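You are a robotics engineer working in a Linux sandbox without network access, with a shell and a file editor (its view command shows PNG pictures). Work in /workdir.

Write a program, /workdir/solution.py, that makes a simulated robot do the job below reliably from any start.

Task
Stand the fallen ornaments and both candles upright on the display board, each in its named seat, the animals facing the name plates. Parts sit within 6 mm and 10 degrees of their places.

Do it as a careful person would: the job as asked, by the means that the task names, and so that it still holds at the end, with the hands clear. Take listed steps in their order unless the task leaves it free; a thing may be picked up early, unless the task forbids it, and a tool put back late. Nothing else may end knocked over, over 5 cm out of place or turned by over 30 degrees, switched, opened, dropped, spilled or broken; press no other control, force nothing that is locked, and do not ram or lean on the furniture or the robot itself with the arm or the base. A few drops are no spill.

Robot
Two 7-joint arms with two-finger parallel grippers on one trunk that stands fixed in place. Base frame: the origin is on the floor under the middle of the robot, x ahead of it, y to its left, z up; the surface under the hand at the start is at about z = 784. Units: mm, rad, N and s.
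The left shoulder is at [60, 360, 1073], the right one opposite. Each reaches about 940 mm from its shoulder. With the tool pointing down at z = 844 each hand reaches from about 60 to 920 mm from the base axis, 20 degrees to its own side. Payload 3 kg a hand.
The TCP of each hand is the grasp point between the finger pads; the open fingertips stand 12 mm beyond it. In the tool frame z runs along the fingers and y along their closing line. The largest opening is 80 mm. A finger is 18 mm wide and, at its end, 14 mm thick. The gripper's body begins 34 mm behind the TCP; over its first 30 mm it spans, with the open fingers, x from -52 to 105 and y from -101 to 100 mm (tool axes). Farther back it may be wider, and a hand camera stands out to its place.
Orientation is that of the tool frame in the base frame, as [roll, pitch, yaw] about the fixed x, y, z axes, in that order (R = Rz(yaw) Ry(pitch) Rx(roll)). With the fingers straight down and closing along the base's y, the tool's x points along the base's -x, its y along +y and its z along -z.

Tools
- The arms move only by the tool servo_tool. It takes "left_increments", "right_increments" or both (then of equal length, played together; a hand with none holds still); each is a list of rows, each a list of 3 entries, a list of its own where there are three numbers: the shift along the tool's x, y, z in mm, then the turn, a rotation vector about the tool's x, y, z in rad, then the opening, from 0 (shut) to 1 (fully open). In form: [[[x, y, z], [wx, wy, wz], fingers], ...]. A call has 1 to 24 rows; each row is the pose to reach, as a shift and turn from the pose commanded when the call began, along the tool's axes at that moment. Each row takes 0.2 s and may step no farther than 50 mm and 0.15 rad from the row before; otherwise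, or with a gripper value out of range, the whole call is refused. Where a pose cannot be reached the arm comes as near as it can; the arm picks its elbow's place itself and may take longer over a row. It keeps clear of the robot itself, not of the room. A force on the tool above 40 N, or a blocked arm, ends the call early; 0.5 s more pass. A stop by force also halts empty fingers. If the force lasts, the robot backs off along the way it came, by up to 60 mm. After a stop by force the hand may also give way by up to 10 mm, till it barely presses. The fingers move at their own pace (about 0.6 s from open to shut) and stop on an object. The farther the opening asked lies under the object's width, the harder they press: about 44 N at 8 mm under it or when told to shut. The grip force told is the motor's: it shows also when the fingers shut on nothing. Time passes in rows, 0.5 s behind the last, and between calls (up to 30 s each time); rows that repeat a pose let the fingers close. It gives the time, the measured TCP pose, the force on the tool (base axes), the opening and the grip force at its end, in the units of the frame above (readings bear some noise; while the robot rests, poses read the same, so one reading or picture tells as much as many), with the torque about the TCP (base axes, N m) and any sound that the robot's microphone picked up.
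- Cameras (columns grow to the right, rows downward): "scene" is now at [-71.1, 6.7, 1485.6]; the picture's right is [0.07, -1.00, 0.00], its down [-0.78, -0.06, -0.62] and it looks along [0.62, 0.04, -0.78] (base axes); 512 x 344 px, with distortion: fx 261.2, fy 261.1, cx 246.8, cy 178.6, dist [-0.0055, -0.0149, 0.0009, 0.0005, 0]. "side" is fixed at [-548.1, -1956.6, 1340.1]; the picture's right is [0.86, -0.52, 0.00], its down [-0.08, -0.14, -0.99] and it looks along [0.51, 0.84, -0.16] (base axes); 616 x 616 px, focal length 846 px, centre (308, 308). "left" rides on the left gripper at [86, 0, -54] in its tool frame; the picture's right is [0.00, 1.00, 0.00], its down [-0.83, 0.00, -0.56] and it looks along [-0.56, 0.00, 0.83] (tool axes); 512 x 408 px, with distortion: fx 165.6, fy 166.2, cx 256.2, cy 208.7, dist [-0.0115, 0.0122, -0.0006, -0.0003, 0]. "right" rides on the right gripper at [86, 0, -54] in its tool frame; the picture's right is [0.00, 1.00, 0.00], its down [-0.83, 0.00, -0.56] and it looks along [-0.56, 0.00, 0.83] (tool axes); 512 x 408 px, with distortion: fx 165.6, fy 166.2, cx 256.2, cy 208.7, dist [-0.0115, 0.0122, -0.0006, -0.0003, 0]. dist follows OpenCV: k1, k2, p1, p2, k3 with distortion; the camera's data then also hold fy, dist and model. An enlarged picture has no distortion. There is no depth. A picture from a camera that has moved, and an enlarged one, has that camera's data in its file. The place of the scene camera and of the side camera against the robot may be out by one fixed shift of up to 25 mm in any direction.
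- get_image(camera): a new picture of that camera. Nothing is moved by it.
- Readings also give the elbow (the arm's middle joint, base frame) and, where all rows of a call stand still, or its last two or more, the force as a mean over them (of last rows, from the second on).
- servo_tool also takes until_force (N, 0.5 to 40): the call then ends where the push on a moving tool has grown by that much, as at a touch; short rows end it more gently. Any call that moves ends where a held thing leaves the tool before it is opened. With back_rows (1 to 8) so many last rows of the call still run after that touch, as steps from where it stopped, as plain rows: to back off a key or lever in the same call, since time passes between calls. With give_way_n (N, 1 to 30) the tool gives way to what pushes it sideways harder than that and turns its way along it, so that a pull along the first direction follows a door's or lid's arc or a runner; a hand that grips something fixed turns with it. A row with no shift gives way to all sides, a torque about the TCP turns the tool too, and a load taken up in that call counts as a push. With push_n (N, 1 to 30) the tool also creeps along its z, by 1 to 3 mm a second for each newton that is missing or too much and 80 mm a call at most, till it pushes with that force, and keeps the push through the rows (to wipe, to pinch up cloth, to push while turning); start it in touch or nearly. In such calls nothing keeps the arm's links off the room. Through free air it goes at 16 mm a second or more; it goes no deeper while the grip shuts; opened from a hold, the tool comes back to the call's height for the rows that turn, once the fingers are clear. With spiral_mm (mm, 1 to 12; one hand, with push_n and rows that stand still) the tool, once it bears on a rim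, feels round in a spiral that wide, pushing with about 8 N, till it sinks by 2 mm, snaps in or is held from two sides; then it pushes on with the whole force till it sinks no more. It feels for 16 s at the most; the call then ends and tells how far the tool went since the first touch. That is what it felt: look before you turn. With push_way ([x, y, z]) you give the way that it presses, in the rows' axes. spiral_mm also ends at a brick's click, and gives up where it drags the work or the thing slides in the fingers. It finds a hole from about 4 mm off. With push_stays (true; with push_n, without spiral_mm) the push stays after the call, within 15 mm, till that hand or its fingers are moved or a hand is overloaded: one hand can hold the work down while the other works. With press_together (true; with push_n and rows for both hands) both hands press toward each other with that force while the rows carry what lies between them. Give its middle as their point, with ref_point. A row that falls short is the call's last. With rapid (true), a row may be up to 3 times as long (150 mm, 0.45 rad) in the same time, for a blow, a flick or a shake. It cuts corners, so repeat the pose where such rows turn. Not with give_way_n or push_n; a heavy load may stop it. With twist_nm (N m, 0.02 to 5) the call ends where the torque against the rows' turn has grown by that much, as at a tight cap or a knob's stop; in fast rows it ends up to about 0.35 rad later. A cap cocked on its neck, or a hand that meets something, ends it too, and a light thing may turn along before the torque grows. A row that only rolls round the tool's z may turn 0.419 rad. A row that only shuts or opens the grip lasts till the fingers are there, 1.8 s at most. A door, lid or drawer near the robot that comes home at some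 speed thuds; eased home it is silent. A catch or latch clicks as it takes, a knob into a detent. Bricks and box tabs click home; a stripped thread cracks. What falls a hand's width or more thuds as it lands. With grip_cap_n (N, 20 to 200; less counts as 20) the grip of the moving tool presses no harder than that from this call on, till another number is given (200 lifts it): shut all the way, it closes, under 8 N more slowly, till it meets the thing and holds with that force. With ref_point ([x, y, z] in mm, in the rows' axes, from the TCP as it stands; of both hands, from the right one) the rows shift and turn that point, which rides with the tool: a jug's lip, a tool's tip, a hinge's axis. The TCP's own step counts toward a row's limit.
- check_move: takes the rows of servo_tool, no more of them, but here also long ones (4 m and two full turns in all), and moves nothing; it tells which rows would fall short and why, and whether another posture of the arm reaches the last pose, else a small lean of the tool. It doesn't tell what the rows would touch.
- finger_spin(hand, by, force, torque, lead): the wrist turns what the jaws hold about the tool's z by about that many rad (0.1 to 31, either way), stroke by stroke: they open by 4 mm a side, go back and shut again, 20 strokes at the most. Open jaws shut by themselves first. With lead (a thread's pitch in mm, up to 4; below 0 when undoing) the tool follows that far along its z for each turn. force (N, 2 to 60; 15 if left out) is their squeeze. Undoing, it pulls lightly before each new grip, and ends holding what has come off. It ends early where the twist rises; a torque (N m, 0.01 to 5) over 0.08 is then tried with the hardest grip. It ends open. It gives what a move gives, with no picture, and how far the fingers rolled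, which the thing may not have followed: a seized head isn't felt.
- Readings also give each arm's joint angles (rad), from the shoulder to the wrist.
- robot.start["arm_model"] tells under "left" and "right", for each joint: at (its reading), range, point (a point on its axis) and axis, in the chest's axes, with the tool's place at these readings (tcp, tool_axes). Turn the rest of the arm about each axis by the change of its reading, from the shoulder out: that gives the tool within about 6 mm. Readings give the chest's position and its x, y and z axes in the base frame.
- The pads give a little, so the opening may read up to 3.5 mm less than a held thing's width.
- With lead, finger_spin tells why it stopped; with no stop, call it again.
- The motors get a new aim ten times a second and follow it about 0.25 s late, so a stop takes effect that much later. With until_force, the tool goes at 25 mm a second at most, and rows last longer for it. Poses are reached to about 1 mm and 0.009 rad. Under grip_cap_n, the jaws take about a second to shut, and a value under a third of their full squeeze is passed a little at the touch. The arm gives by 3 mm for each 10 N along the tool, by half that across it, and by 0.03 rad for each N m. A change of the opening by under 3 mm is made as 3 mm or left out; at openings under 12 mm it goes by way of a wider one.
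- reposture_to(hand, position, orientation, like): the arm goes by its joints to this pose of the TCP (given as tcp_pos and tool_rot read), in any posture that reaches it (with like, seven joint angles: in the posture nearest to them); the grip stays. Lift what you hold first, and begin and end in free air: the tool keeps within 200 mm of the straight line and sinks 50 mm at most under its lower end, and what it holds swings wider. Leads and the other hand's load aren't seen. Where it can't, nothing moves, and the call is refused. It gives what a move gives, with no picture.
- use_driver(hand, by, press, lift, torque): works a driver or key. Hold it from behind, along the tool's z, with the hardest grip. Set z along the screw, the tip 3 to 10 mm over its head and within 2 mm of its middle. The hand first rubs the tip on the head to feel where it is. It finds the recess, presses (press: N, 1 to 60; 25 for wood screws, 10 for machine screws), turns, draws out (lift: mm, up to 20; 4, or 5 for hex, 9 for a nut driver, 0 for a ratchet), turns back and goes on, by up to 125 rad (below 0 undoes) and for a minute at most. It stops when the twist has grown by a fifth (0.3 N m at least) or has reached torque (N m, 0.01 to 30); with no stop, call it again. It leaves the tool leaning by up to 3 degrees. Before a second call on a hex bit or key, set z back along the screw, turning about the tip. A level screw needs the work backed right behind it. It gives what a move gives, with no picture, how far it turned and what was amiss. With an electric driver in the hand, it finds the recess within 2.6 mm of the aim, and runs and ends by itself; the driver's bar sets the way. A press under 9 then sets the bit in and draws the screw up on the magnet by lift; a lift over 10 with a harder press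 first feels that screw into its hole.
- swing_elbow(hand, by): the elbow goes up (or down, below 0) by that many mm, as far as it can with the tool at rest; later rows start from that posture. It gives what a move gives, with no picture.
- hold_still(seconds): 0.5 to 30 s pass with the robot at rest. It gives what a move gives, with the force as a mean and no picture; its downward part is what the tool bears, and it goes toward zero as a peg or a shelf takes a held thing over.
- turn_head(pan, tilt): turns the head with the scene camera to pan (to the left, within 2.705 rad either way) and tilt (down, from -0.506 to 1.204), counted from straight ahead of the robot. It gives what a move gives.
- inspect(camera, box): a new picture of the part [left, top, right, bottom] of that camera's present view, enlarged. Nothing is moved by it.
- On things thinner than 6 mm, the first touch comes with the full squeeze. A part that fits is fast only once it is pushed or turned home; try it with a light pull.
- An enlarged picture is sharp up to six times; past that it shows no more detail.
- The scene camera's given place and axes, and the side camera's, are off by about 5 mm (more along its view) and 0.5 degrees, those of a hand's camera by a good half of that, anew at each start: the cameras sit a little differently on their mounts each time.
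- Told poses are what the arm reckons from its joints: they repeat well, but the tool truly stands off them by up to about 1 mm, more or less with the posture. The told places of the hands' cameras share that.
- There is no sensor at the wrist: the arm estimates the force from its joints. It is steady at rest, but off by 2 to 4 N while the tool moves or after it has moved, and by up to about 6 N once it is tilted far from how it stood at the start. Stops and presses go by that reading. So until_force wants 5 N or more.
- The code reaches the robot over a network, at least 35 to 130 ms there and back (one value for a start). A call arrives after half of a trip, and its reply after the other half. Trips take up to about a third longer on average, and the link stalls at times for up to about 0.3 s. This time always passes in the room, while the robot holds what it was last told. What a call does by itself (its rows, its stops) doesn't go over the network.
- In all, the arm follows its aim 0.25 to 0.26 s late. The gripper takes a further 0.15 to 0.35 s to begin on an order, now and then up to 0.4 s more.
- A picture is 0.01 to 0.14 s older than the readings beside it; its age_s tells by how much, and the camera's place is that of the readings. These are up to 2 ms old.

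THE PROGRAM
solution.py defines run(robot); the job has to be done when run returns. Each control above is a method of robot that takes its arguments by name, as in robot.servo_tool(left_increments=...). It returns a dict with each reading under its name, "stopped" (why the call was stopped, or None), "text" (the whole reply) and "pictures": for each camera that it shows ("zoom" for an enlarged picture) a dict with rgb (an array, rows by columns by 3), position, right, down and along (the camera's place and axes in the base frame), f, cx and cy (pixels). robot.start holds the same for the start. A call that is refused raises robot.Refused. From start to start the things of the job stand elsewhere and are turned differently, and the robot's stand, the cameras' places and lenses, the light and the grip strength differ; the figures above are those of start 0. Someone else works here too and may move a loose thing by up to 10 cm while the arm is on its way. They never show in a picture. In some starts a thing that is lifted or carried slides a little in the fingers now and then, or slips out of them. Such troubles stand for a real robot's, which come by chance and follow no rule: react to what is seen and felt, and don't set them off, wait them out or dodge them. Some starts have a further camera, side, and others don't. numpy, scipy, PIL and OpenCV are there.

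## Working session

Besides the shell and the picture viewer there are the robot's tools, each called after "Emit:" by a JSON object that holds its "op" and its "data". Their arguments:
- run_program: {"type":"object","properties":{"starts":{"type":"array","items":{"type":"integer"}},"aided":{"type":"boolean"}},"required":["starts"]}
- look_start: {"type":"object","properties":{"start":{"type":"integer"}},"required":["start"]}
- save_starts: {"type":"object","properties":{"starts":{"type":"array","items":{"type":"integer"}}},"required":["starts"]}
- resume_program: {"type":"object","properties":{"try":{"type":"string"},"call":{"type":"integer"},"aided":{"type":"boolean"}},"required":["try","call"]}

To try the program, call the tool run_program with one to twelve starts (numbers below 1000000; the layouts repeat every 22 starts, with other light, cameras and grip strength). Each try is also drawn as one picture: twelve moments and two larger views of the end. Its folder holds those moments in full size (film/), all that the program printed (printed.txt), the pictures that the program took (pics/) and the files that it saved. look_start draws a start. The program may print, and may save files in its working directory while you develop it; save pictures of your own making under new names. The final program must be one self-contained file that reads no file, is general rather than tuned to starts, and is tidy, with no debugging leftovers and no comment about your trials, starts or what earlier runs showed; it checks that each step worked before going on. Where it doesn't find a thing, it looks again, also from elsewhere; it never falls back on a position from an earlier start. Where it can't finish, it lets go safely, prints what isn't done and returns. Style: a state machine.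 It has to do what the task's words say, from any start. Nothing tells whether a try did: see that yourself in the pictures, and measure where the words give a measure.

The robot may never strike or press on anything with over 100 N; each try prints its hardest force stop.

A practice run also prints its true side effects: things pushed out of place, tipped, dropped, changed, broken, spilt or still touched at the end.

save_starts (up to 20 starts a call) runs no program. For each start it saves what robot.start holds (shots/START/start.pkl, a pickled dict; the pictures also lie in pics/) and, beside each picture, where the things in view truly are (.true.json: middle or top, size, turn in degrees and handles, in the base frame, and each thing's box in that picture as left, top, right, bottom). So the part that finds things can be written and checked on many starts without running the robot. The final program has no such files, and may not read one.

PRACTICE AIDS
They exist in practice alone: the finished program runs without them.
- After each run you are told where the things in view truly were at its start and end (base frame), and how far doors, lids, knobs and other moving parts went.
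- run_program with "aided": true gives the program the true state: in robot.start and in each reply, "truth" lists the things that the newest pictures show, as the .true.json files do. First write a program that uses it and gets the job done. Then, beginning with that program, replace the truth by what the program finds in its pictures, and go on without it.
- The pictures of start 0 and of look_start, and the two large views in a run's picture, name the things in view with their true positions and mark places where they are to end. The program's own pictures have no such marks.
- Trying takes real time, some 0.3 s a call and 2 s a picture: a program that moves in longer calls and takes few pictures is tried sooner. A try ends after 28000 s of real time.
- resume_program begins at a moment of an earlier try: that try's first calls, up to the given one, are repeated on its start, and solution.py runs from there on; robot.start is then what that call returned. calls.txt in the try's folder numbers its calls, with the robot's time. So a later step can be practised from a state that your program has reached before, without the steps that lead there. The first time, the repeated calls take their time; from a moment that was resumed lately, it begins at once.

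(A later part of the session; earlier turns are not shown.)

```bash
cd /workdir && cat dev/trace.py dev/view.py dev/chain.py; cat dev/play.py | head -60
```

```text
# ---- development tracing
NAMES={'spray':'spray','candle':'gold candle','pot':'flower pot'}
def truth_of(c,name,near):
    T=[x for x in c.readings.get('truth') or () if NAMES.get(name,name) in x['name']]
    return min(T,key=lambda x:np.linalg.norm(x['centre']-near)) if T else None
def vs_truth(c,name,frame):
    if frame is None: return None
    ce=apply(frame,SHAPES[name].centre); x=truth_of(c,name,ce)
    return x and f"err{(ce-x['centre']).round(1)} tilt {math.degrees(math.acos(min(1,frame[2,2]))):.0f}/{x['tilt']} yaw {math.degrees(math.atan2(frame[1,0],frame[0,0])):.0f}/{x['yaw']}"
CALLS=[0]; T0=time.time()
_call=Cell.call
def _c(s,control,**a):
    CALLS[0]+=1; r=_call(s,control,**a)
    if r['stopped']: 
        h=a.get('hand') or ('left' if 'left_increments' in a else 'right')
        log('      stop',CALLS[0],control,h,r['stopped'][:70],np.array(r[h+'_tcp_pos']),np.array(r[h+'_contact_force']))
    snd=[l for l in r['text'].split('\n') if 'sound' in l.lower() or 'heard' in l.lower()]
    if snd: log('      SOUND',CALLS[0],snd)
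    return r
Cell.call=_c
def wrap_state(name):
    f=getattr(Job,name)
    @functools.wraps(f)
    def g(s):
        TAG[0]=name+' '+(s.thing.name if s.thing else ''); t=time.process_time()
        log(f"{name} {s.thing.name if s.thing else ''} call {CALLS[0]} view {len(REC)} t {s.cell.readings['time_s']:.0f} real {time.time()-T0:.0f}")
        try: r=f(s)
        except Trouble as e: log('   TROUBLE',e); raise
        if name in('choose','route') and s.reach and r.__name__ in('pick','place','pass_on'):
            q=s.reach; g_=q.grasp or (q.takes and q.takes.grasp)
            log('   plan',s.thing.name,q.hand.name,q.purpose or r.__name__,f'cost {q.cost:.1f}',six(q.goal).round(),g_ and f'at {g_.tool[:3,3].round()} lean {g_.lean:.0f} w {g_.width:.0f}')
        if name=='survey':
            log('   '+'; '.join(f"{t.name} {'SEAT' if t.seat else None if t.pose is None else t.centre.round()}" for t in s.cell.things))
        if name=='verify' and STOP_AFTER and s.thing.name==STOP_AFTER: return None
        return r
    setattr(Job,name,g)
for n in 'align survey choose pick shift lift route pass_on place verify abandon recover finish'.split(): wrap_state(n)
_locate=locate
def locate(cell,thing,views):
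    old=thing.pose; _locate(cell,thing,views)
    log('   locate',thing.name,[v.number for v in views],np.array([agreement(thing.shape,thing.pose,v,cell.screens(thing)) for v in views]),'moved',np.array(difference(old,thing.pose,thing.shape.centre)),vs_truth(cell,thing.name,thing.pose))
_ml=measure_load
def measure_load(hand,*h):
    old=hand.load_pose; t=time.process_time(); v=_ml(hand,*h); d=inverse(hand.tool)@hand.load_pose@inverse(old)@hand.tool
    log('   load',hand.load.name,[x.number for x in v],np.array([agreement(hand.load.shape,hand.load_pose,x,hand.cell.screens()) for x in v]),'moved',six(d).round(1),vs_truth(hand.cell,hand.load.name,hand.load_pose),f'w {hand.width} {time.process_time()-t:.1f}s')
    for x in v: REC[x.number]['fitted']=(hand.load.name,hand.load_pose)
    return v
_grip=grip
def grip(hand,thing,grasp,frame):
    log('   grip off',six(inverse(frame@grasp.tool)@hand.tool).round(1),'force',hand.reading('contact_force'))
    _grip(hand,thing,grasp,frame); log('   grip',hand.width,round(grasp.width,1),hand.reading('gripper_force'),hand.reading('contact_force'))
_lower=lower
def lower(hand,goal):
    r=_lower(hand,goal); log('   lower',round(r,1),six(inverse(goal)@hand.tool).round(1),hand.reading('contact_force')); return r
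_cal=calibrate
def calibrate(board,views,bp,cp,screens=()):
    b,m=_cal(board,views,bp,cp,screens)
    if len(views)>1 or (bp is SLIDING_PLAY and m<.55): log('   board',[v.number for v in views],six(inverse(board)@b),round(m,2))
    return b,m
_an=anchored
def anchored(camera,view,shape,frame):
    e=view.told; v=_an(camera,view,shape,frame); REC[v.number]['anchor']=v.told@inverse(e); return v
_si=sits_in
def sits_in(cell,seat,frame):
    r=_si(cell,seat,frame); log('   sits',r,six(inverse(nearest(seat.poses(cell.board),frame))@frame).round(1),vs_truth(cell,seat.name,frame)); return r
_pw=plan_watch
def plan_watch(holder,goal):
    t=time.process_time(); r=_pw(holder,goal)
    log('   watch',r and (round(r.cost,1),(apply(r.goal,holder.cell.cameras[r.hand.name].mount[:3,3])-goal[:3,3]).round()),f'{time.process_time()-t:.1f}s'); return r
_hop=Hand.hop
def hop(s,a,b,tool=None):
    try: r=_hop(s,a,b,tool)
    except Trouble as e:
        if not getattr(e,'told',0):
            e.told=1; o=s.cell.obstacles(s); g=lambda q:s.gap(np.array([q]),o,s.width,s.load_balls())[0].round()
            log('      HOPFAIL',s.name,a,b,s.joints,g(a),g(b),g(s.joints),'other',s.other.joints)
        raise
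    if not r: log('      hop astray',s.name,b,s.joints)
    return r
Hand.hop=hop
_bs=board_stays
def board_stays(cell,view):
    b=cell.board; r=_bs(cell,view)
    if not r: log('   BOARD MOVED',six(inverse(b)@cell.board))
    return r
STOP_AFTER=None
def run(robot):
    j=Job(robot)
    try: j.run()
    finally: dump(j.cell); log('end',CALLS[0],len(REC),j.cell.readings['time_s'],time.time()-T0,time.process_time())
d=load_rec(sys.argv[1]); ims=[]
for a in sys.argv[2:]:
    i=int(a.split(':')[0]); v=d['view'](i); r=v.rec
    if 'fitted' in r: name,f=r['fitted']
    else:
        name=a.split(':')[1] if ':' in a else r['tag'].split()[-1]
        P=[p for n,p in d['views'][min(i+1,len(d['views'])-1)]['things'] if n==name and p is not None]
        f=min(P,key=lambda p:np.linalg.norm(v.pixels(p[None,:3,3])-v.size/2)) if P else None
    im=v.rgb[:,:,::-1].copy(); im=cv2.convertScaleAbs(im,alpha=120/max(im.mean(),50)); k=400/im.shape[1]; im=cv2.resize(im,(400,int(im.shape[0]*k)),interpolation=cv2.INTER_AREA)
    if f is not None:
        p=SHAPES[name].outline(f,v.eye)[0]; s=v.sees(p,[move_balls(f,SHAPES[name].foliage)])
        for u,q in zip(v.pixels(p)*k,s): cv2.circle(im,tuple(np.clip(u*8,-9999,9999).astype(int)),5,(255,0,255) if q else (0,255,0),-1,cv2.LINE_AA,3)
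    cv2.putText(im,f"{i} {r['cam']} {r['tag']}",(3,14),0,.45,(0,255,255),1); ims.append(np.pad(im,((0,320-im.shape[0]),(0,0),(0,0))))
while len(ims)%4: ims.append(ims[0]*0)
cv2.imwrite('/workdir/viz/m.png',np.vstack([np.hstack(ims[i:i+4]) for i in range(0,len(ims),4)]))
# chains held fits over recorded runs; args: name run...
name=sys.argv[1]; sh=SHAPES[name]; KEY={'spray':'spray','candle':'gold candle','pot':'flower pot'}.get(name,name)
MID={'pot':np.array([-50.2,-40.3,163.5])}.get(name,sh.centre); E=[]; VERB='-v' in sys.argv
for run in [a for a in sys.argv[2:] if a[0]!='-']:
    d=load_rec(run); V=d['views']; idx=[i for i,r in enumerate(V) if r.get('fitted',(0,))[0]==name][::2]; last=None; out=[]
    for i in idx:
        c=cell_at(d,i); vs=[d['view'](i),d['view'](i+1)]; h=V[i+1]['cam']; tool,w=V[i]['hands'][h][:2]; rec=inverse(tool)@V[i]['hands'][h][4]
        if last is None or departs(rec,last,0.05,0.05): own=rec; new='*'
        else: new=' '
        last=inverse(tool)@V[i]['fitted'][1]; bel=tool@own
        for v in vs: v.camera.cell=c
        tr=[t for t in V[i+1]['truth'] or () if KEY in t['name']]; scr=c.screens(); t=time.time()
        f=HELD(sh,bel,tool,w,vs,scr); own=inverse(tool)@f
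        if not tr: continue
        tr=min(tr,key=lambda t:np.linalg.norm(t['centre']-f[:3,3])); off=np.array([518,round((c.board[1,3]-5)/10)*10+5,801])-c.board[:3,3]
        mid=apply(f,MID) if name=='pot' else apply(f,sh.centre)
        e=mid+off-tr['centre']; et=math.acos(min(1,f[2,2]))/DEG-tr['tilt']; E.append((*e,et)); out.append((np.linalg.norm(e[:2]),abs(et)))
        if VERB: print(run[2:],i,new,h[0],w,np.array([agreement(sh,f,v,scr) for v in vs]),'mv',six(inverse(tool)@f@inverse(bel)@tool).round(1),'err',e.round(1),'tilt',round(et+tr['tilt']),tr['tilt'],'yaw',round(math.atan2(f[1,0],f[0,0])/DEG),tr['yaw'],f'{time.time()-t:.1f}s')
    if out: print(run,len(out),'xy',np.mean(out,0)[0].round(1),np.max(out,0)[0].round(1),'tilt',np.mean(out,0)[1].round(1),np.max(out,0)[1].round(1)); sys.stdout.flush()
E=np.array(E); print('ALL',len(E),'mean',E.mean(0),'rms',np.sqrt((E**2).mean(0)),'med',np.median(np.abs(E),0))
BASE=None
FRESH={0: [295.0, 262.0], 1: [358.0, 244.0], 2: [332.0, 271.0], 3: [325.0, 271.0], 4: [303.0, 298.0], 5: [366.0, 312.0], 6: [324.0, 255.0], 7: [350.0, 326.0], 8: [371.0, 313.0], 9: [309.0, 250.0], 10: [327.0, 318.0], 11: [311.0, 321.0], 12: [354.0, 245.0], 13: [375.0, 291.0], 14: [339.0, 314.0], 15: [359.0, 255.0], 16: [347.0, 238.0], 17: [309.0, 303.0], 18: [313.0, 235.0], 19: [320.0, 315.0], 20: [370.0, 256.0], 21: [354.0, 322.0]}
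def layout(n):
    global BASE
    if BASE is None:
        d=load_rec('016_start13'); BASE=d['views'][-1]['things'],json.load(open('/workdir/shots/13/pics/000_scene.true.json'))['things']
    c=Cell(FakeRobot(n)); T={}
    for f in glob.glob(f'/workdir/shots/{n}/pics/*.true.json'):
        for t in json.load(open(f))['things']: T[t['name'],t.get('tilt',0)<10]=t
    by=T['display board',True]['centre'][1]; c.board=c.room=pose(None,(518,by,801))
    for t,(name,p) in zip(c.things,BASE[0]):
        key={'spray':'room spray bottle','candle':'gold candle','pot':'artificial flower pot'}.get(name,'toy '+name); up=p[2,2]>.7
        a=[x for x in BASE[1] if x['name']==key and (x['tilt']<10)==up][0]; b=T[key,up]
        t.pose=pose(turn(Z,b['yaw']-a['yaw']),b['centre'])@pose(None,-np.array(a['centre']))@p
    F=T.get(('air freshener',True)); c.freshener=c.board@pose(None,(*(np.array(FRESH[n])+(4,3)),-17))
    for h in c.hands.values(): c.robot.set(h.name,h.arm.outline(h.home[None])[0][0],h.home)
    c.readings.update(c.robot.r); return c,F is not None
def say(r):
    return f"{r.hand.name[0]} {r.purpose} c{r.cost:.1f} at{apply(r.grasp.tool,(0,0,12)).round()} dir{r.grasp.tool[:3,2].round(1)} lean{r.grasp.lean:.0f}/{math.degrees(math.acos(min(1,-r.goal[2,2]))):.0f} w{r.grasp.width:.0f}"
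def play(n):
    c,F=layout(n); print('start',n,'freshener',F); j=Job(c.robot); j.cell=c
    for k in range(20):
        t0=time.time()
        for t,p in j.agenda():
            r=plan_pick(c,t,p)
            if r: break
            print('   --',t.name,p)
        else: break
        o=plan_onward(r.hand,t,r.grasp,r.purpose,r.place); s=say(r); t.picks+=1
        if r.purpose=='shift': t.shifts+=1; s+=f' {(o.place-t.pose)[:3,3]}'
        if r.purpose=='pass':
            g=o.takes.grasp; s+=f" -> at{apply(g.tool,(0,0,12)).round()} dir{g.tool[:3,2].round(1)} gap{passing_gap(r.grasp,g,inverse(r.grasp.tool)@g.tool):.0f} pc{partners(t.shape,r.grasp)[0][0]:.1f} c{o.cost:.1f}"; o=plan_seating(r.hand.other,t,g)
        print('  ',t.name,' '.join(s.split()),f'on{o.cost:.1f} {time.time()-t0:.1f}s'); t.pose,t.seat=o.place,o.seat
    print('undone',[t.name for t in c.things if not t.seat])
for n in map(int,sys.argv[1:]): play(n); sys.stdout.flush()
```

```bash
cd /workdir && cat > /tmp/odd.py <<'E'
d=load_rec('030_start16'); c=cell_at(d,221)
for t in c.things: t.pose=None; t.seat=None
for name in sys.argv[1:]:
    t=[t for t in c.things if t.name==name][0]; t0=time.time(); sh=t.shape; print(name,len(sh.grasps),len(takings(sh)[0]),round(time.time()-t0,1))
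    for pitch in (-25,0,25):
        row=[]
        for roll in range(0,181,10):
            R=turn(Z,30)@turn(Y,pitch)@turn(X,roll) if name not in('spray','candle') else turn(Y,pitch)@turn(X,90)@turn(Z,roll/2)
            t.pose=c.room@sh.resting(R,(-170,0,-17)); o=''
            for rough in (False,True):
                g,f,w,costs=pick_options(c,t,rough); o+='%d'%min(9,costs.min()) if np.isfinite(costs).any() else '-'
            row.append(o)
        print('  pitch',pitch,' '.join(row)); sys.stdout.flush()
    t.pose=None
E
tools/run.sh /tmp/odd.py rhino lion panda tiger spray candle
```

```text
rhino 1601 232 0.9
  pitch -25 00 00 00 00 00 00 00 00 00 00 00 00 00 11 22 44 77 66 66
  pitch 0 00 00 00 00 00 00 00 00 00 00 11 11 11 33 -- -- -- 66 66
  pitch 25 00 00 00 00 00 00 00 00 00 00 00 00 00 00 00 00 11 66 66
lion 1591 223 0.7
  pitch -25 00 00 00 00 00 00 00 00 00 00 00 11 11 44 -- -- -- 66 66
  pitch 0 00 00 00 00 00 00 00 00 00 11 11 00 00 11 33 -- 66 66 66
  pitch 25 00 00 00 00 00 00 00 00 00 00 00 00 00 00 00 00 11 66 66
panda 1694 224 0.8
  pitch -25 00 00 00 00 00 00 00 00 00 00 00 00 00 11 33 99 77 22 11
  pitch 0 00 00 00 00 00 00 00 00 00 10 11 00 00 11 33 -- 33 11 11
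  pitch 25 00 00 00 00 00 00 00 00 00 00 00 00 00 00 00 00 00 00 00
tiger 1634 208 0.9
  pitch -25 00 00 00 00 00 00 00 00 00 00 00 00 00 00 10 22 66 66 66
  pitch 0 00 00 00 00 00 00 00 00 00 11 11 00 00 11 22 77 66 66 66
  pitch 25 00 00 00 00 00 00 00 00 00 00 00 00 00 00 00 00 33 66 66
spray 156 88 0.1
  pitch -25 -- -- -- -- -- -- -- -- -- 77 33 22 11 00 11 22 33 77 --
  pitch 0 00 11 22 33 77 -- -- -- -- -- -- -- -- -- 77 33 22 11 00
  pitch 25 -- 77 33 22 11 00 11 22 33 77 -- -- -- -- -- -- -- -- --
candle 338 912 0.1
  pitch -25 00 00 00 00 00 00 00 00 00 00 00 00 00 00 00 00 00 00 00
  pitch 0 00 00 00 00 00 00 00 00 00 00 00 00 00 00 00 00 00 00 00
  pitch 25 00 00 00 00 00 00 00 00 00 00 00 00 00 00 00 00 00 00 00
```

```bash
cd /workdir && PYTHONPATH=tools python3 - <<'E'
from sub import *
sub('src/35_shapes.py','''for x in feet if abs(roll) < 30]
    return grips
''','''for x in feet if abs(roll) < 30]
    return grips + [((waist, 0, height), turn(X, roll) @ Z, SIDEWAYS[1::2], 2) for roll in (-75, -60, -45, 45, 60, 75)]
''')
sub('src/35_shapes.py','''        [((0, 0, z), X, HALF_ROUND, abs(z - 46) / 60) for z in (46, 60, 73)], folds=4),''','''        [((0, 0, z), X, HALF_ROUND, abs(z - 46) / 60) for z in (46, 60, 73)],
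        [((0, 0, z), turn(Z, skew) @ X, range(70, 111, 10), abs(skew) / 15) for z in (46, 60) for skew in (-25, 25, 45)], folds=4),''')
E
python3 -c "
SIDEWAYS = [side + lean for side in (0, 180) for lean in range(-50, 51, 10)]
print(SIDEWAYS[1::2])"
```

```text
[-40, -20, 0, 20, 40, 130, 150, 170, 190, 210, 230]
```

```bash
cd /workdir && sed -i 's/SIDEWAYS\[1::2\], 2)/ALL_ROUND[::2], 2)/' src/35_shapes.py && tools/run.sh /tmp/odd.py rhino lion panda tiger spray && tools/run.sh /tmp/pr.py
```

```text
rhino 1779 304 1.3
  pitch -25 00 00 00 00 00 00 00 00 00 00 00 00 00 11 22 44 77 66 66
  pitch 0 00 00 00 00 00 00 00 00 00 00 11 11 11 33 44 88 88 66 66
  pitch 25 00 00 00 00 00 00 00 00 00 00 00 00 00 00 00 00 11 44 66
lion 1763 291 1.8
  pitch -25 00 00 00 00 00 00 00 00 00 00 00 11 11 44 44 88 88 66 66
  pitch 0 00 00 00 00 00 00 00 00 00 11 11 00 00 11 33 44 66 66 66
  pitch 25 00 00 00 00 00 00 00 00 00 00 00 00 00 00 00 00 11 44 66
panda 1886 296 0.9
  pitch -25 00 00 00 00 00 00 00 00 00 00 00 00 00 11 33 44 55 22 11
  pitch 0 00 00 00 00 00 00 00 00 00 10 11 00 00 11 33 44 33 11 11
  pitch 25 00 00 00 00 00 00 00 00 00 00 00 00 00 00 00 00 00 00 00
tiger 1774 278 1.0
  pitch -25 00 00 00 00 00 00 00 00 00 00 00 00 00 00 10 22 55 66 66
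  pitch 0 00 00 00 00 00 00 00 00 00 11 11 00 00 11 22 44 66 66 66
  pitch 25 00 00 00 00 00 00 00 00 00 00 00 00 00 00 00 00 33 44 66
spray 336 88 0.1
  pitch -25 -1 -2 -2 -3 -3 -3 -2 -2 -1 72 33 22 11 00 11 22 33 72 -1
  pitch 0 00 11 22 33 72 -1 -2 -2 -3 -3 -3 -2 -2 -1 72 33 22 11 00
  pitch 25 -1 72 33 22 11 00 11 22 33 72 -1 -2 -2 -3 -3 -3 -2 -2 -1
[682.51 -13.13 833.03 145.67  -2.34 148.82] 785.8023867520438 785.5940195331798
6 4
   8.4 [ 0. -3. 41.] 150 35 [692.   4. 810. 176.  -2. 149.] 0 -198.0
   8.4 [ 0. -3. 41.] 150 35 [ 692.    4.  810. -176.    2.  -31.] 0 -198.0
   9.1 [-0. -4. 40.] 135 35 [693.   6. 810. 169.   2. -31.] 0 -164.0
   9.1 [-0. -4. 40.] 135 35 [ 693.    6.  810. -169.   -2.  149.] 0 -164.0
   inf [-0. -6. 43.] 135 35 [ 693.    6.  806. -169.   -2.  149.] 0 -161.0
   inf [-0. -6. 43.] 135 35 [693.   6. 806. 169.   2. -31.] 0 -161.0
6 4
   8.4 [ 0. -3. 41.] 150 35 [692.   4. 810. 176.  -2. 149.] 0 -198.0
   8.4 [ 0. -3. 41.] 150 35 [ 692.    4.  810. -176.    2.  -31.] 0 -198.0
   9.1 [-0. -4. 40.] 135 35 [693.   6. 810. 169.   2. -31.] 0 -164.0
   9.1 [-0. -4. 40.] 135 35 [ 693.    6.  810. -169.   -2.  149.] 0 -164.0
   inf [-0. -6. 43.] 135 35 [ 693.    6.  806. -169.   -2.  149.] 0 -161.0
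   inf [-0. -6. 43.] 135 35 [693.   6. 806. 169.   2. -31.] 0 -161.0
('seat', 'stand', 'pass') None
('lay',) ('left', 'lay', np.float64(24.15408273955764))
('shift',) ('left', 'shift', np.float64(10.244164928373097))
```

```bash
cd /workdir && cat > /tmp/odd2.py <<'E'
d=load_rec('030_start16'); c=cell_at(d,221)
for t in c.things: t.pose=None; t.seat=None
for name in sys.argv[1:]:
    t=[t for t in c.things if t.name==name][0]; sh=t.shape
    for k,rest in enumerate(sh.rests):
        row=[]
        for yaw,place in ((30,(-170,0,-17)),(140,(-170,100,-17)),(250,(200,0,-13))):
            t0=time.time(); t.pose=c.room@sh.resting(turn(Z,yaw)@rest,place); r=plan_pick(c,t,WAYS_TO_SEAT)
            row.append(f"{r and (r.hand.name[0],r.purpose,round(float(r.cost),1),round(r.grasp.lean))} {time.time()-t0:.0f}s")
        print(name,six(pose(rest))[3:5].round(),row); sys.stdout.flush()
    t.pose=None
E
(tools/run.sh /tmp/odd2.py rhino lion spray > /tmp/o1.txt &  tools/run.sh /tmp/odd2.py panda tiger candle > /tmp/o2.txt; wait); cat /tmp/o1.txt /tmp/o2.txt
```

```text
rhino [0. 0.] ["('l', 'seat', 0.5, 0) 2s", "('l', 'seat', 0.9, 10) 0s", "('l', 'seat', 0.6, 0) 0s"]
rhino [88.  0.] ["('r', 'pass', 7.9, 90) 5s", "('r', 'pass', 8.0, 90) 1s", "('r', 'pass', 7.9, 90) 2s"]
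rhino [-88.   0.] ["('r', 'pass', 7.9, 90) 4s", "('r', 'pass', 8.0, 90) 1s", "('r', 'pass', 7.8, 90) 2s"]
rhino [113.  -4.] ["('r', 'pass', 8.4, 110) 4s", "('r', 'pass', 8.5, 110) 1s", "('r', 'pass', 8.3, 109) 1s"]
rhino [-113.   -4.] ["('r', 'pass', 8.5, 110) 4s", "('r', 'pass', 8.6, 110) 1s", "('r', 'pass', 8.3, 109) 1s"]
rhino [180.  -6.] ['None 0s', 'None 0s', 'None 0s']
rhino [ 0. 40.] ["('l', 'seat', 0.5, 0) 0s", "('r', 'seat', 1.0, 0) 0s", "('l', 'seat', 0.7, 0) 0s"]
lion [0. 0.] ["('r', 'seat', 0.5, 0) 1s", "('r', 'seat', 0.6, 0) 0s", "('r', 'seat', 0.9, 0) 0s"]
lion [88.  0.] ["('l', 'pass', 9.6, 90) 3s", "('l', 'pass', 9.2, 90) 1s", "('l', 'pass', 9.4, 90) 1s"]
lion [-88.   0.] ["('l', 'pass', 9.7, 90) 3s", "('l', 'pass', 9.3, 90) 1s", "('l', 'pass', 9.7, 90) 1s"]
lion [113.  -4.] ["('l', 'pass', 9.9, 110) 4s", "('l', 'pass', 9.6, 110) 1s", "('l', 'pass', 9.9, 110) 1s"]
lion [-113.   -4.] ["('l', 'pass', 10.1, 110) 4s", "('l', 'pass', 9.7, 110) 1s", "('l', 'pass', 10.1, 110) 1s"]
lion [180.  -6.] ["('l', 'pass', 12.7, 180) 1s", "('l', 'pass', 12.9, 180) 1s", "('l', 'pass', 13.0, 180) 1s"]
lion [ 0. 40.] ["('r', 'seat', 0.6, 0) 0s", "('r', 'seat', 0.7, 0) 0s", "('r', 'seat', 0.8, 0) 0s"]
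spray [0. 0.] ["('l', 'seat', 3.3, 40) 0s", "('l', 'seat', 3.3, 40) 0s", "('l', 'stand', 4.2, 60) 1s"]
spray [90.  0.] ["('l', 'stand', 5.2, 90) 1s", "('r', 'stand', 5.5, 90) 1s", "('l', 'stand', 4.8, 90) 1s"]
panda [0. 0.] ["('l', 'seat', 0.4, 0) 3s", "('l', 'seat', 0.8, 10) 0s", "('l', 'seat', 0.5, 0) 0s"]
panda [88.  0.] ["('r', 'pass', 8.6, 90) 6s", "('r', 'pass', 8.7, 90) 2s", "('r', 'pass', 8.6, 90) 2s"]
panda [-88.   0.] ["('r', 'pass', 8.6, 90) 4s", "('r', 'pass', 8.7, 90) 1s", "('r', 'pass', 8.6, 90) 2s"]
panda [113.  -4.] ["('r', 'pass', 8.3, 110) 3s", "('r', 'pass', 8.4, 110) 1s", "('r', 'pass', 8.2, 109) 1s"]
panda [-113.   -4.] ["('r', 'pass', 8.4, 110) 3s", "('r', 'pass', 8.5, 110) 1s", "('r', 'pass', 8.2, 109) 1s"]
panda [180.  -6.] ['None 1s', 'None 0s', 'None 0s']
panda [ 0. 40.] ["('l', 'seat', 0.5, 0) 0s", "('r', 'seat', 1.3, 0) 0s", "('l', 'seat', 0.7, 0) 0s"]
tiger [0. 0.] ["('r', 'seat', 0.4, 0) 1s", "('r', 'seat', 0.5, 0) 0s", "('r', 'seat', 0.6, 0) 0s"]
tiger [88.  0.] ["('l', 'pass', 8.6, 90) 3s", "('r', 'pass', 9.0, 90) 1s", "('l', 'pass', 8.5, 90) 2s"]
tiger [-88.   0.] ["('l', 'pass', 8.5, 90) 3s", "('r', 'pass', 9.2, 90) 1s", "('r', 'pass', 9.0, 90) 2s"]
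tiger [113.  -4.] ["('l', 'pass', 7.3, 110) 3s", "('r', 'pass', 7.8, 110) 1s", "('l', 'pass', 7.2, 110) 1s"]
tiger [-113.   -4.] ["('l', 'pass', 7.2, 110) 3s", "('r', 'pass', 7.9, 110) 1s", "('l', 'pass', 7.2, 110) 1s"]
tiger [180.  -6.] ["('l', 'pass', 11.9, 180) 1s", "('l', 'pass', 12.3, 180) 1s", "('l', 'pass', 12.2, 180) 1s"]
tiger [ 0. 40.] ["('r', 'seat', 0.5, 0) 0s", "('r', 'seat', 0.6, 0) 0s", "('r', 'seat', 0.7, 0) 0s"]
candle [0. 0.] ["('l', 'seat', 0.6, 0) 1s", "('r', 'seat', 0.7, 0) 1s", "('l', 'seat', 0.7, 0) 1s"]
candle [-88.   0.] ["('r', 'seat', 3.1, 40) 0s", "('l', 'seat', 3.1, 40) 0s", "('l', 'pass', 8.0, 120) 17s"]
candle [180.   0.] ["('l', 'pass', 5.6, 180) 3s", "('r', 'pass', 5.8, 180) 2s", "('l', 'pass', 5.7, 180) 2s"]
```

```bash
cd /workdir && grep -n "^place spray\|^verify spray" runs/030_start17/log.txt; awk '/^place spray/{f=1} f{print} /^verify spray/{if(f&&++n==2)exit}' runs/030_start17/log.txt | grep -v "changed by as" | tr -s ' ' | cut -c1-190 | head -70
```

```text
78:place spray call 194 view 64 t 301 real 458
86:verify spray call 219 view 73 t 331 real 508
101:place spray call 242 view 79 t 370 real 551
132:verify spray call 314 view 106 t 433 real 674
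place spray call 194 view 64 t 301 real 458
 watch (np.float64(4.5), array([238., -86., 87.])) 0.3s
 load spray [65, 66] [0.64 0.53] moved [-1.3 -0.8 0.8 0. 0.5 0.1] err[-0.6 0.5 -0.6] tilt 0/1 yaw -0/0.0 w 34.9 1.6s
 load spray [67, 68] [0.69 0.52] moved [-1. -0. 0.2 0. 0.1 -0.1] err[-1.4 1.1 -2.2] tilt 0/1 yaw 0/0.0 w 34.9 0.5s
 lower -0.5 [-0.5 -0. 0.3 0. -0. 0. ] [0.4, 0.3, -0.5]
 load spray [69, 70] [0.65 0.65] moved [-0.4 0.5 -0.4 0. 0.1 -0.2] err[-0.4 0.3 -2.2] tilt 0/1 yaw -0/0.0 w 34.9 0.8s
verify spray call 219 view 73 t 331 real 508
 locate spray [71, 72] [0.85 0.43] moved [7.74 1.9 ] err[-7.3 2.5 -4.9] tilt 0/0 yaw 2/0.0
survey spray call 219 view 73 t 331 real 510
 panda SEAT; rhino [673. -34. 808.]; lion SEAT; spray [362. 227. 833.]; candle [813. 62. 816.]; candle [842. 149. 810.]; tiger [864. -36. 802.]; pot [ 660. -157. 817.]
choose call 227 view 74 t 345 real 521
 locate rhino [75, 74] [0.85 0.54] moved [0.37 0.36] err[-0.7 -0.6 -1.5] tilt 120/119 yaw -173/-173.0
 locate spray [77, 76] [0.73 0.47] moved [8.31 1.43] err[ 0.2 -0.9 -3.9] tilt 1/0 yaw 0/0.0
 plan spray left seat cost 3.2 [ 369. 225. 853. -180. -39. 90.] at [ 0. 0. 73.] lean 40 w 36
pick spray call 236 view 78 t 358 real 537
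 locate spray [78, 77, 76] [0.93 0.74 0.46] moved [3.47 0.5 ] err[ 0.3 -0.4 -0.5] tilt 1/0 yaw -0/0.0
 grip off [-0.7 1. 0.2 -0.2 0. 0.1] force [2.0, -1.2, 0.3]
 grip 34.9 36.1 28.1 [1.2, -0.8, -0.6]
lift spray call 241 view 79 t 368 real 548
route spray call 242 view 79 t 370 real 551
 plan spray left place cost 1.0 [529. 356. 866. 180. -40. 90.] None
place spray call 242 view 79 t 370 real 551
 watch (np.float64(11.2), array([ 162., -276., 105.])) 0.3s
 load spray [80, 81] [0.87 0.88] moved [1.5 0. 0.9 0.1 0.8 0. ] err[ 0.3 1.6 -0.3] tilt 1/0 yaw -0/0.0 w 34.9 0.6s
 load spray [82, 83] [0.91 0.92] moved [ 0.4 -0.2 0.7 -0. 0.4 -0.1] err[ 0.2 2.8 -0.6] tilt 0/0 yaw 0/0.0 w 34.9 0.7s
 load spray [84, 85] [0.9 0.86] moved [ 0.4 -0.1 0.5 0.1 0.3 -0.1] err[ 0.1 2.5 -0.8] tilt 0/1 yaw 0/0.0 w 34.9 0.7s
 lower 6.0 [ 3.6 -0.1 -4.8 -0.1 -0.3 0.1] [1.5, -1.2, -0.6]
 load spray [86, 87] [0.79 0.82] moved [ 0. -0.2 0.1 0.1 0. -0.1] err[-0.1 3.2 -1.3] tilt 0/1 yaw -0/0.0 w 34.9 0.6s
 load spray [88, 89] [0.83 0.73] moved [ 0.4 0.1 0.3 0.1 -0.4 -0. ] err[-0.1 3.4 -0.5] tilt 0/1 yaw 0/0.0 w 34.9 0.7s
 lower 6.4 [ 4.2 0.4 -4.8 0.2 -0.3 0. ] [0.7, -0.4, -0.1]
 load spray [90, 91] [0.79 0.8 ] moved [-0.1 -0.3 0.6 0. 0. -0. ] err[-0.7 3.8 -1.3] tilt 0/1 yaw 0/0.0 w 34.9 0.8s
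 load spray [92, 93] [0.81 0.73] moved [ 0.5 -0.2 0.2 0.1 -0.4 -0.1] err[-0.7 4.3 -0.4] tilt 0/1 yaw 0/0.0 w 34.9 0.6s
 lower 5.9 [ 3.6 -0.4 -4.6 -0.2 -0.1 -0. ] [1.1, -0.6, -0.2]
 load spray [94, 95] [0.61 0.78] moved [-0.2 -0.2 0.6 0.1 0.2 0. ] err[-0.8 4.5 -1.9] tilt 0/1 yaw -0/-1.0 w 34.9 0.6s
 load spray [96, 97] [0.79 0.69] moved [ 0.3 0.3 -0. 0.2 -0.4 -0.1] err[-0.6 4.5 -1. ] tilt 1/1 yaw 1/0.0 w 34.9 0.6s
 lower 5.6 [ 3.2 0.3 -4.5 -0.1 0.1 0.3] [0.6, -0.7, -0.4]
 load spray [98, 99] [0.48 0.72] moved [-0.3 -0.2 0.4 -0.2 0.3 -0.1] err[-1.1 4.1 -2.2] tilt 0/1 yaw -0/-1.0 w 34.9 1.2s
 load spray [100, 101] [0.77 0.65] moved [ 0.4 -0.1 -0.1 0.1 -0.2 -0.1] err[-1.3 5.1 -1.9] tilt 0/1 yaw 0/-1.0 w 34.9 0.6s
 lower -0.3 [-0.5 -0.1 -0. 0.4 0.3 -0.2] [1.6, -1.4, -1.1]
 load spray [102, 103] [0.4 0.52] moved [-0.2 0.3 0.6 0. 0.5 -0.1] err[-0.6 5.4 -2. ] tilt 1/1 yaw 0/-1.0 w 34.9 1.0s
 sits True [-0. 2.8 -0.8 0.8 0.1 0.5] err[-0.6 5.4 -2. ] tilt 1/1 yaw 0/-1.0
verify spray call 314 view 106 t 433 real 674
```

```bash
cd /workdir && tools/run.sh dev/view.py 030_start17 80 81 82 83 88 89 96 97 100 101 102 103 && echo ok
```

```text
ok
```

View /workdir/viz/m.png

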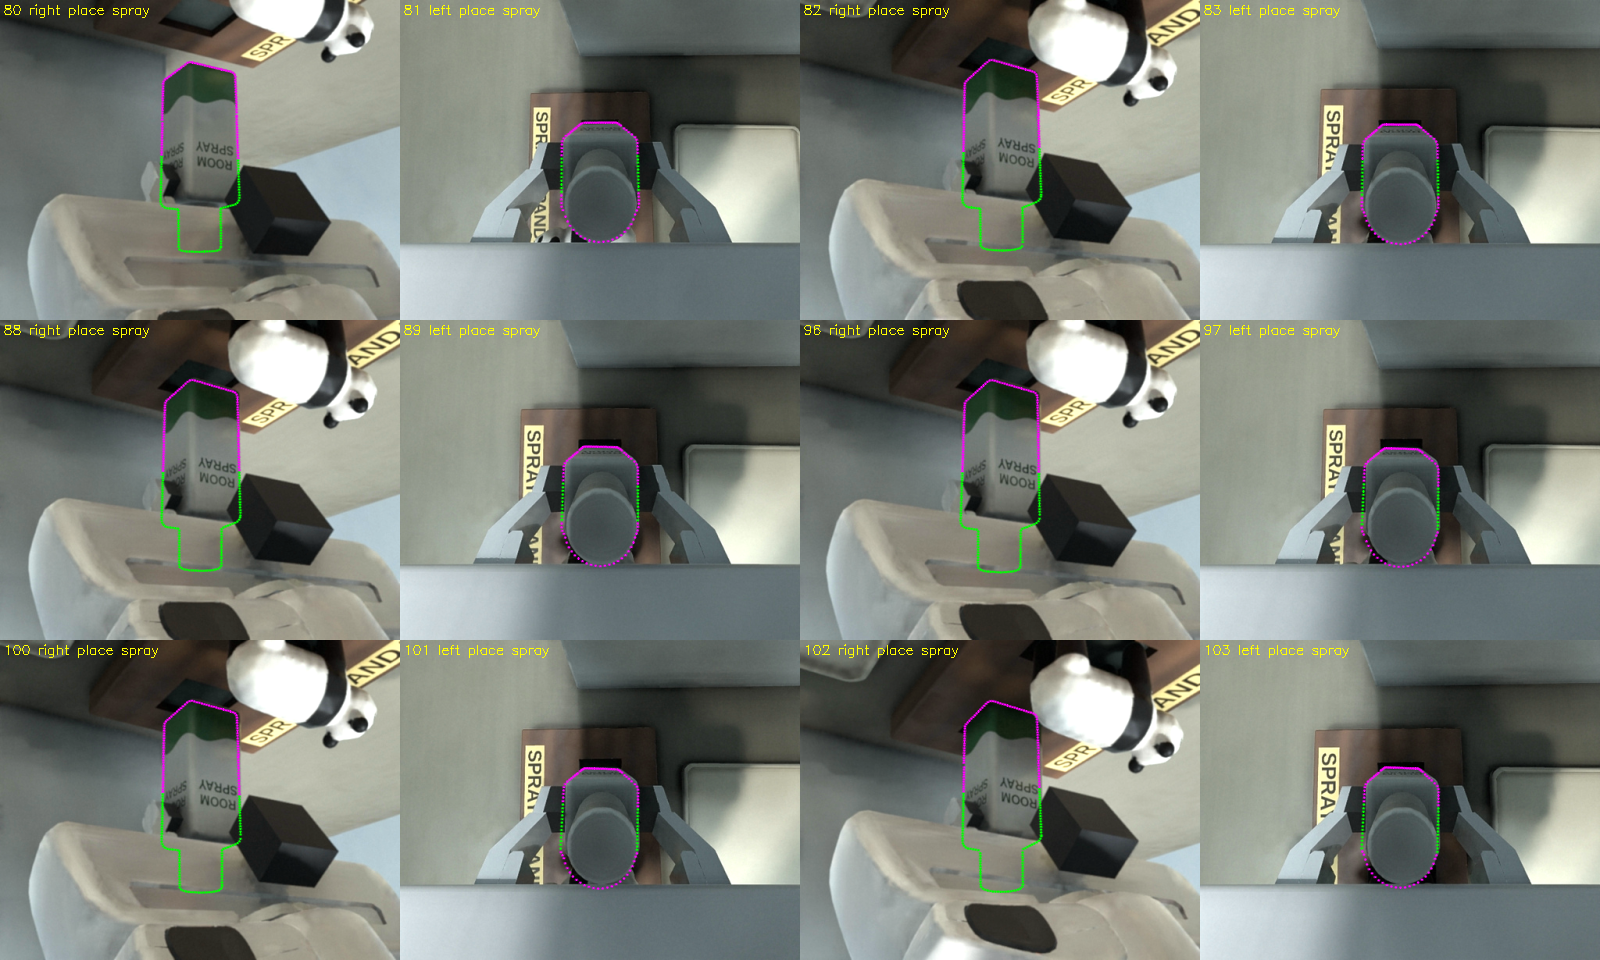

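```bash
cd /workdir && cat > /tmp/an.py <<'E'
d=load_rec(sys.argv[1]); V=d['views']
for i in range(int(sys.argv[2]),int(sys.argv[3])):
    r=V[i]
    if 'fitted' not in r: continue
    A=r.get('anchor',np.eye(4)); f=r['fitted'][1]; p=f[:3,3]
    h=[n for n,x in r['hands'].items() if x[4] is not None][0]
    print(i,r['cam'],'anchor shift at thing',(apply(A,p)-p).round(1),'rot',(rotvec(A[:3,:3])/DEG).round(2),'grasp',six(inverse(r['hands'][h][0])@f).round(1))
E
tools/run.sh /tmp/an.py 030_start17 80 106
```

```text
80 right anchor shift at thing [0.5 1.8 0.1] rot [-0.   -0.    0.26] grasp [-44.2  -0.   57.2 140.8  -0.1  90. ]
81 left anchor shift at thing [-0.1  1.6  0.3] rot [ 0.    0.   -0.33] grasp [-44.2  -0.   57.2 140.8  -0.1  90. ]
82 right anchor shift at thing [0.5 1.8 0.1] rot [-0.   -0.    0.26] grasp [-43.4  -0.2  58.2 141.3  -0.1  90. ]
83 left anchor shift at thing [-0.6  2.7  0.2] rot [0.   0.   0.33] grasp [-43.4  -0.2  58.2 141.3  -0.1  90. ]
84 right anchor shift at thing [0.5 1.8 0.1] rot [-0.   -0.    0.26] grasp [-42.7  -0.3  58.9 141.5  -0.2  89.8]
85 left anchor shift at thing [-0.5  3.4  0.2] rot [-0.    0.    0.94] grasp [-42.7  -0.3  58.9 141.5  -0.2  89.8]
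86 right anchor shift at thing [0.5 1.8 0.1] rot [-0.   -0.    0.26] grasp [-42.7  -0.6  59.  141.5  -0.3  89.7]
87 left anchor shift at thing [-0.3  3.8  0.2] rot [-0.    0.    1.28] grasp [-42.7  -0.6  59.  141.5  -0.3  89.7]
88 right anchor shift at thing [0.5 1.8 0.1] rot [-0.   -0.    0.26] grasp [-42.7  -0.6  59.  141.1  -0.4  89.7]
89 left anchor shift at thing [-0.1  4.4  0.1] rot [-0.    0.    1.67] grasp [-42.7  -0.6  59.  141.1  -0.4  89.7]
90 right anchor shift at thing [0.5 1.8 0.1] rot [-0.   -0.    0.26] grasp [-42.8  -0.9  59.6 141.2  -0.4  89.7]
91 left anchor shift at thing [-0.7  4.7 -0.4] rot [-0.    0.    1.94] grasp [-42.8  -0.9  59.6 141.2  -0.4  89.7]
92 right anchor shift at thing [0.5 1.8 0.1] rot [-0.   -0.    0.26] grasp [-42.7  -1.1  59.5 140.7  -0.6  89.6]
93 left anchor shift at thing [-0.4  5.4 -0.4] rot [-0.    0.    2.29] grasp [-42.7  -1.1  59.5 140.7  -0.6  89.6]
94 right anchor shift at thing [0.5 1.8 0.1] rot [-0.   -0.    0.26] grasp [-42.8  -1.4  60.3 140.9  -0.6  89.6]
95 left anchor shift at thing [-1.1  5.4 -1. ] rot [-0.01  0.    2.43] grasp [-42.8  -1.4  60.3 140.9  -0.6  89.6]
96 right anchor shift at thing [1.1 0.5 0.2] rot [ 0.   -0.    0.16] grasp [-42.9  -1.3  60.  140.5  -0.9  89.5]
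97 left anchor shift at thing [-0.3  5.6 -1. ] rot [-0.01  0.    2.88] grasp [-42.9  -1.3  60.  140.5  -0.9  89.5]
98 right anchor shift at thing [1.1 0.5 0.2] rot [ 0.   -0.    0.16] grasp [-42.9  -1.2  60.6 140.8  -0.7  89.4]
99 left anchor shift at thing [-0.9  5.6 -1.5] rot [-0.01  0.    2.97] grasp [-42.9  -1.2  60.6 140.8  -0.7  89.4]
100 right anchor shift at thing [0.9 0.6 0.3] rot [ 0.   -0.    0.15] grasp [-42.7  -1.4  60.3 140.6  -0.9  89.3]
101 left anchor shift at thing [-0.7  6.5 -1.6] rot [-0.01  0.    3.31] grasp [-42.7  -1.4  60.3 140.6  -0.9  89.3]
102 right anchor shift at thing [ 1.9 -0.5  0.6] rot [ 0.   -0.    0.15] grasp [-42.4  -1.1  61.2 141.1  -0.9  89.2]
103 left anchor shift at thing [-0.9  6.5 -1.6] rot [-0.01  0.    3.31] grasp [-42.4  -1.1  61.2 141.1  -0.9  89.2]
```

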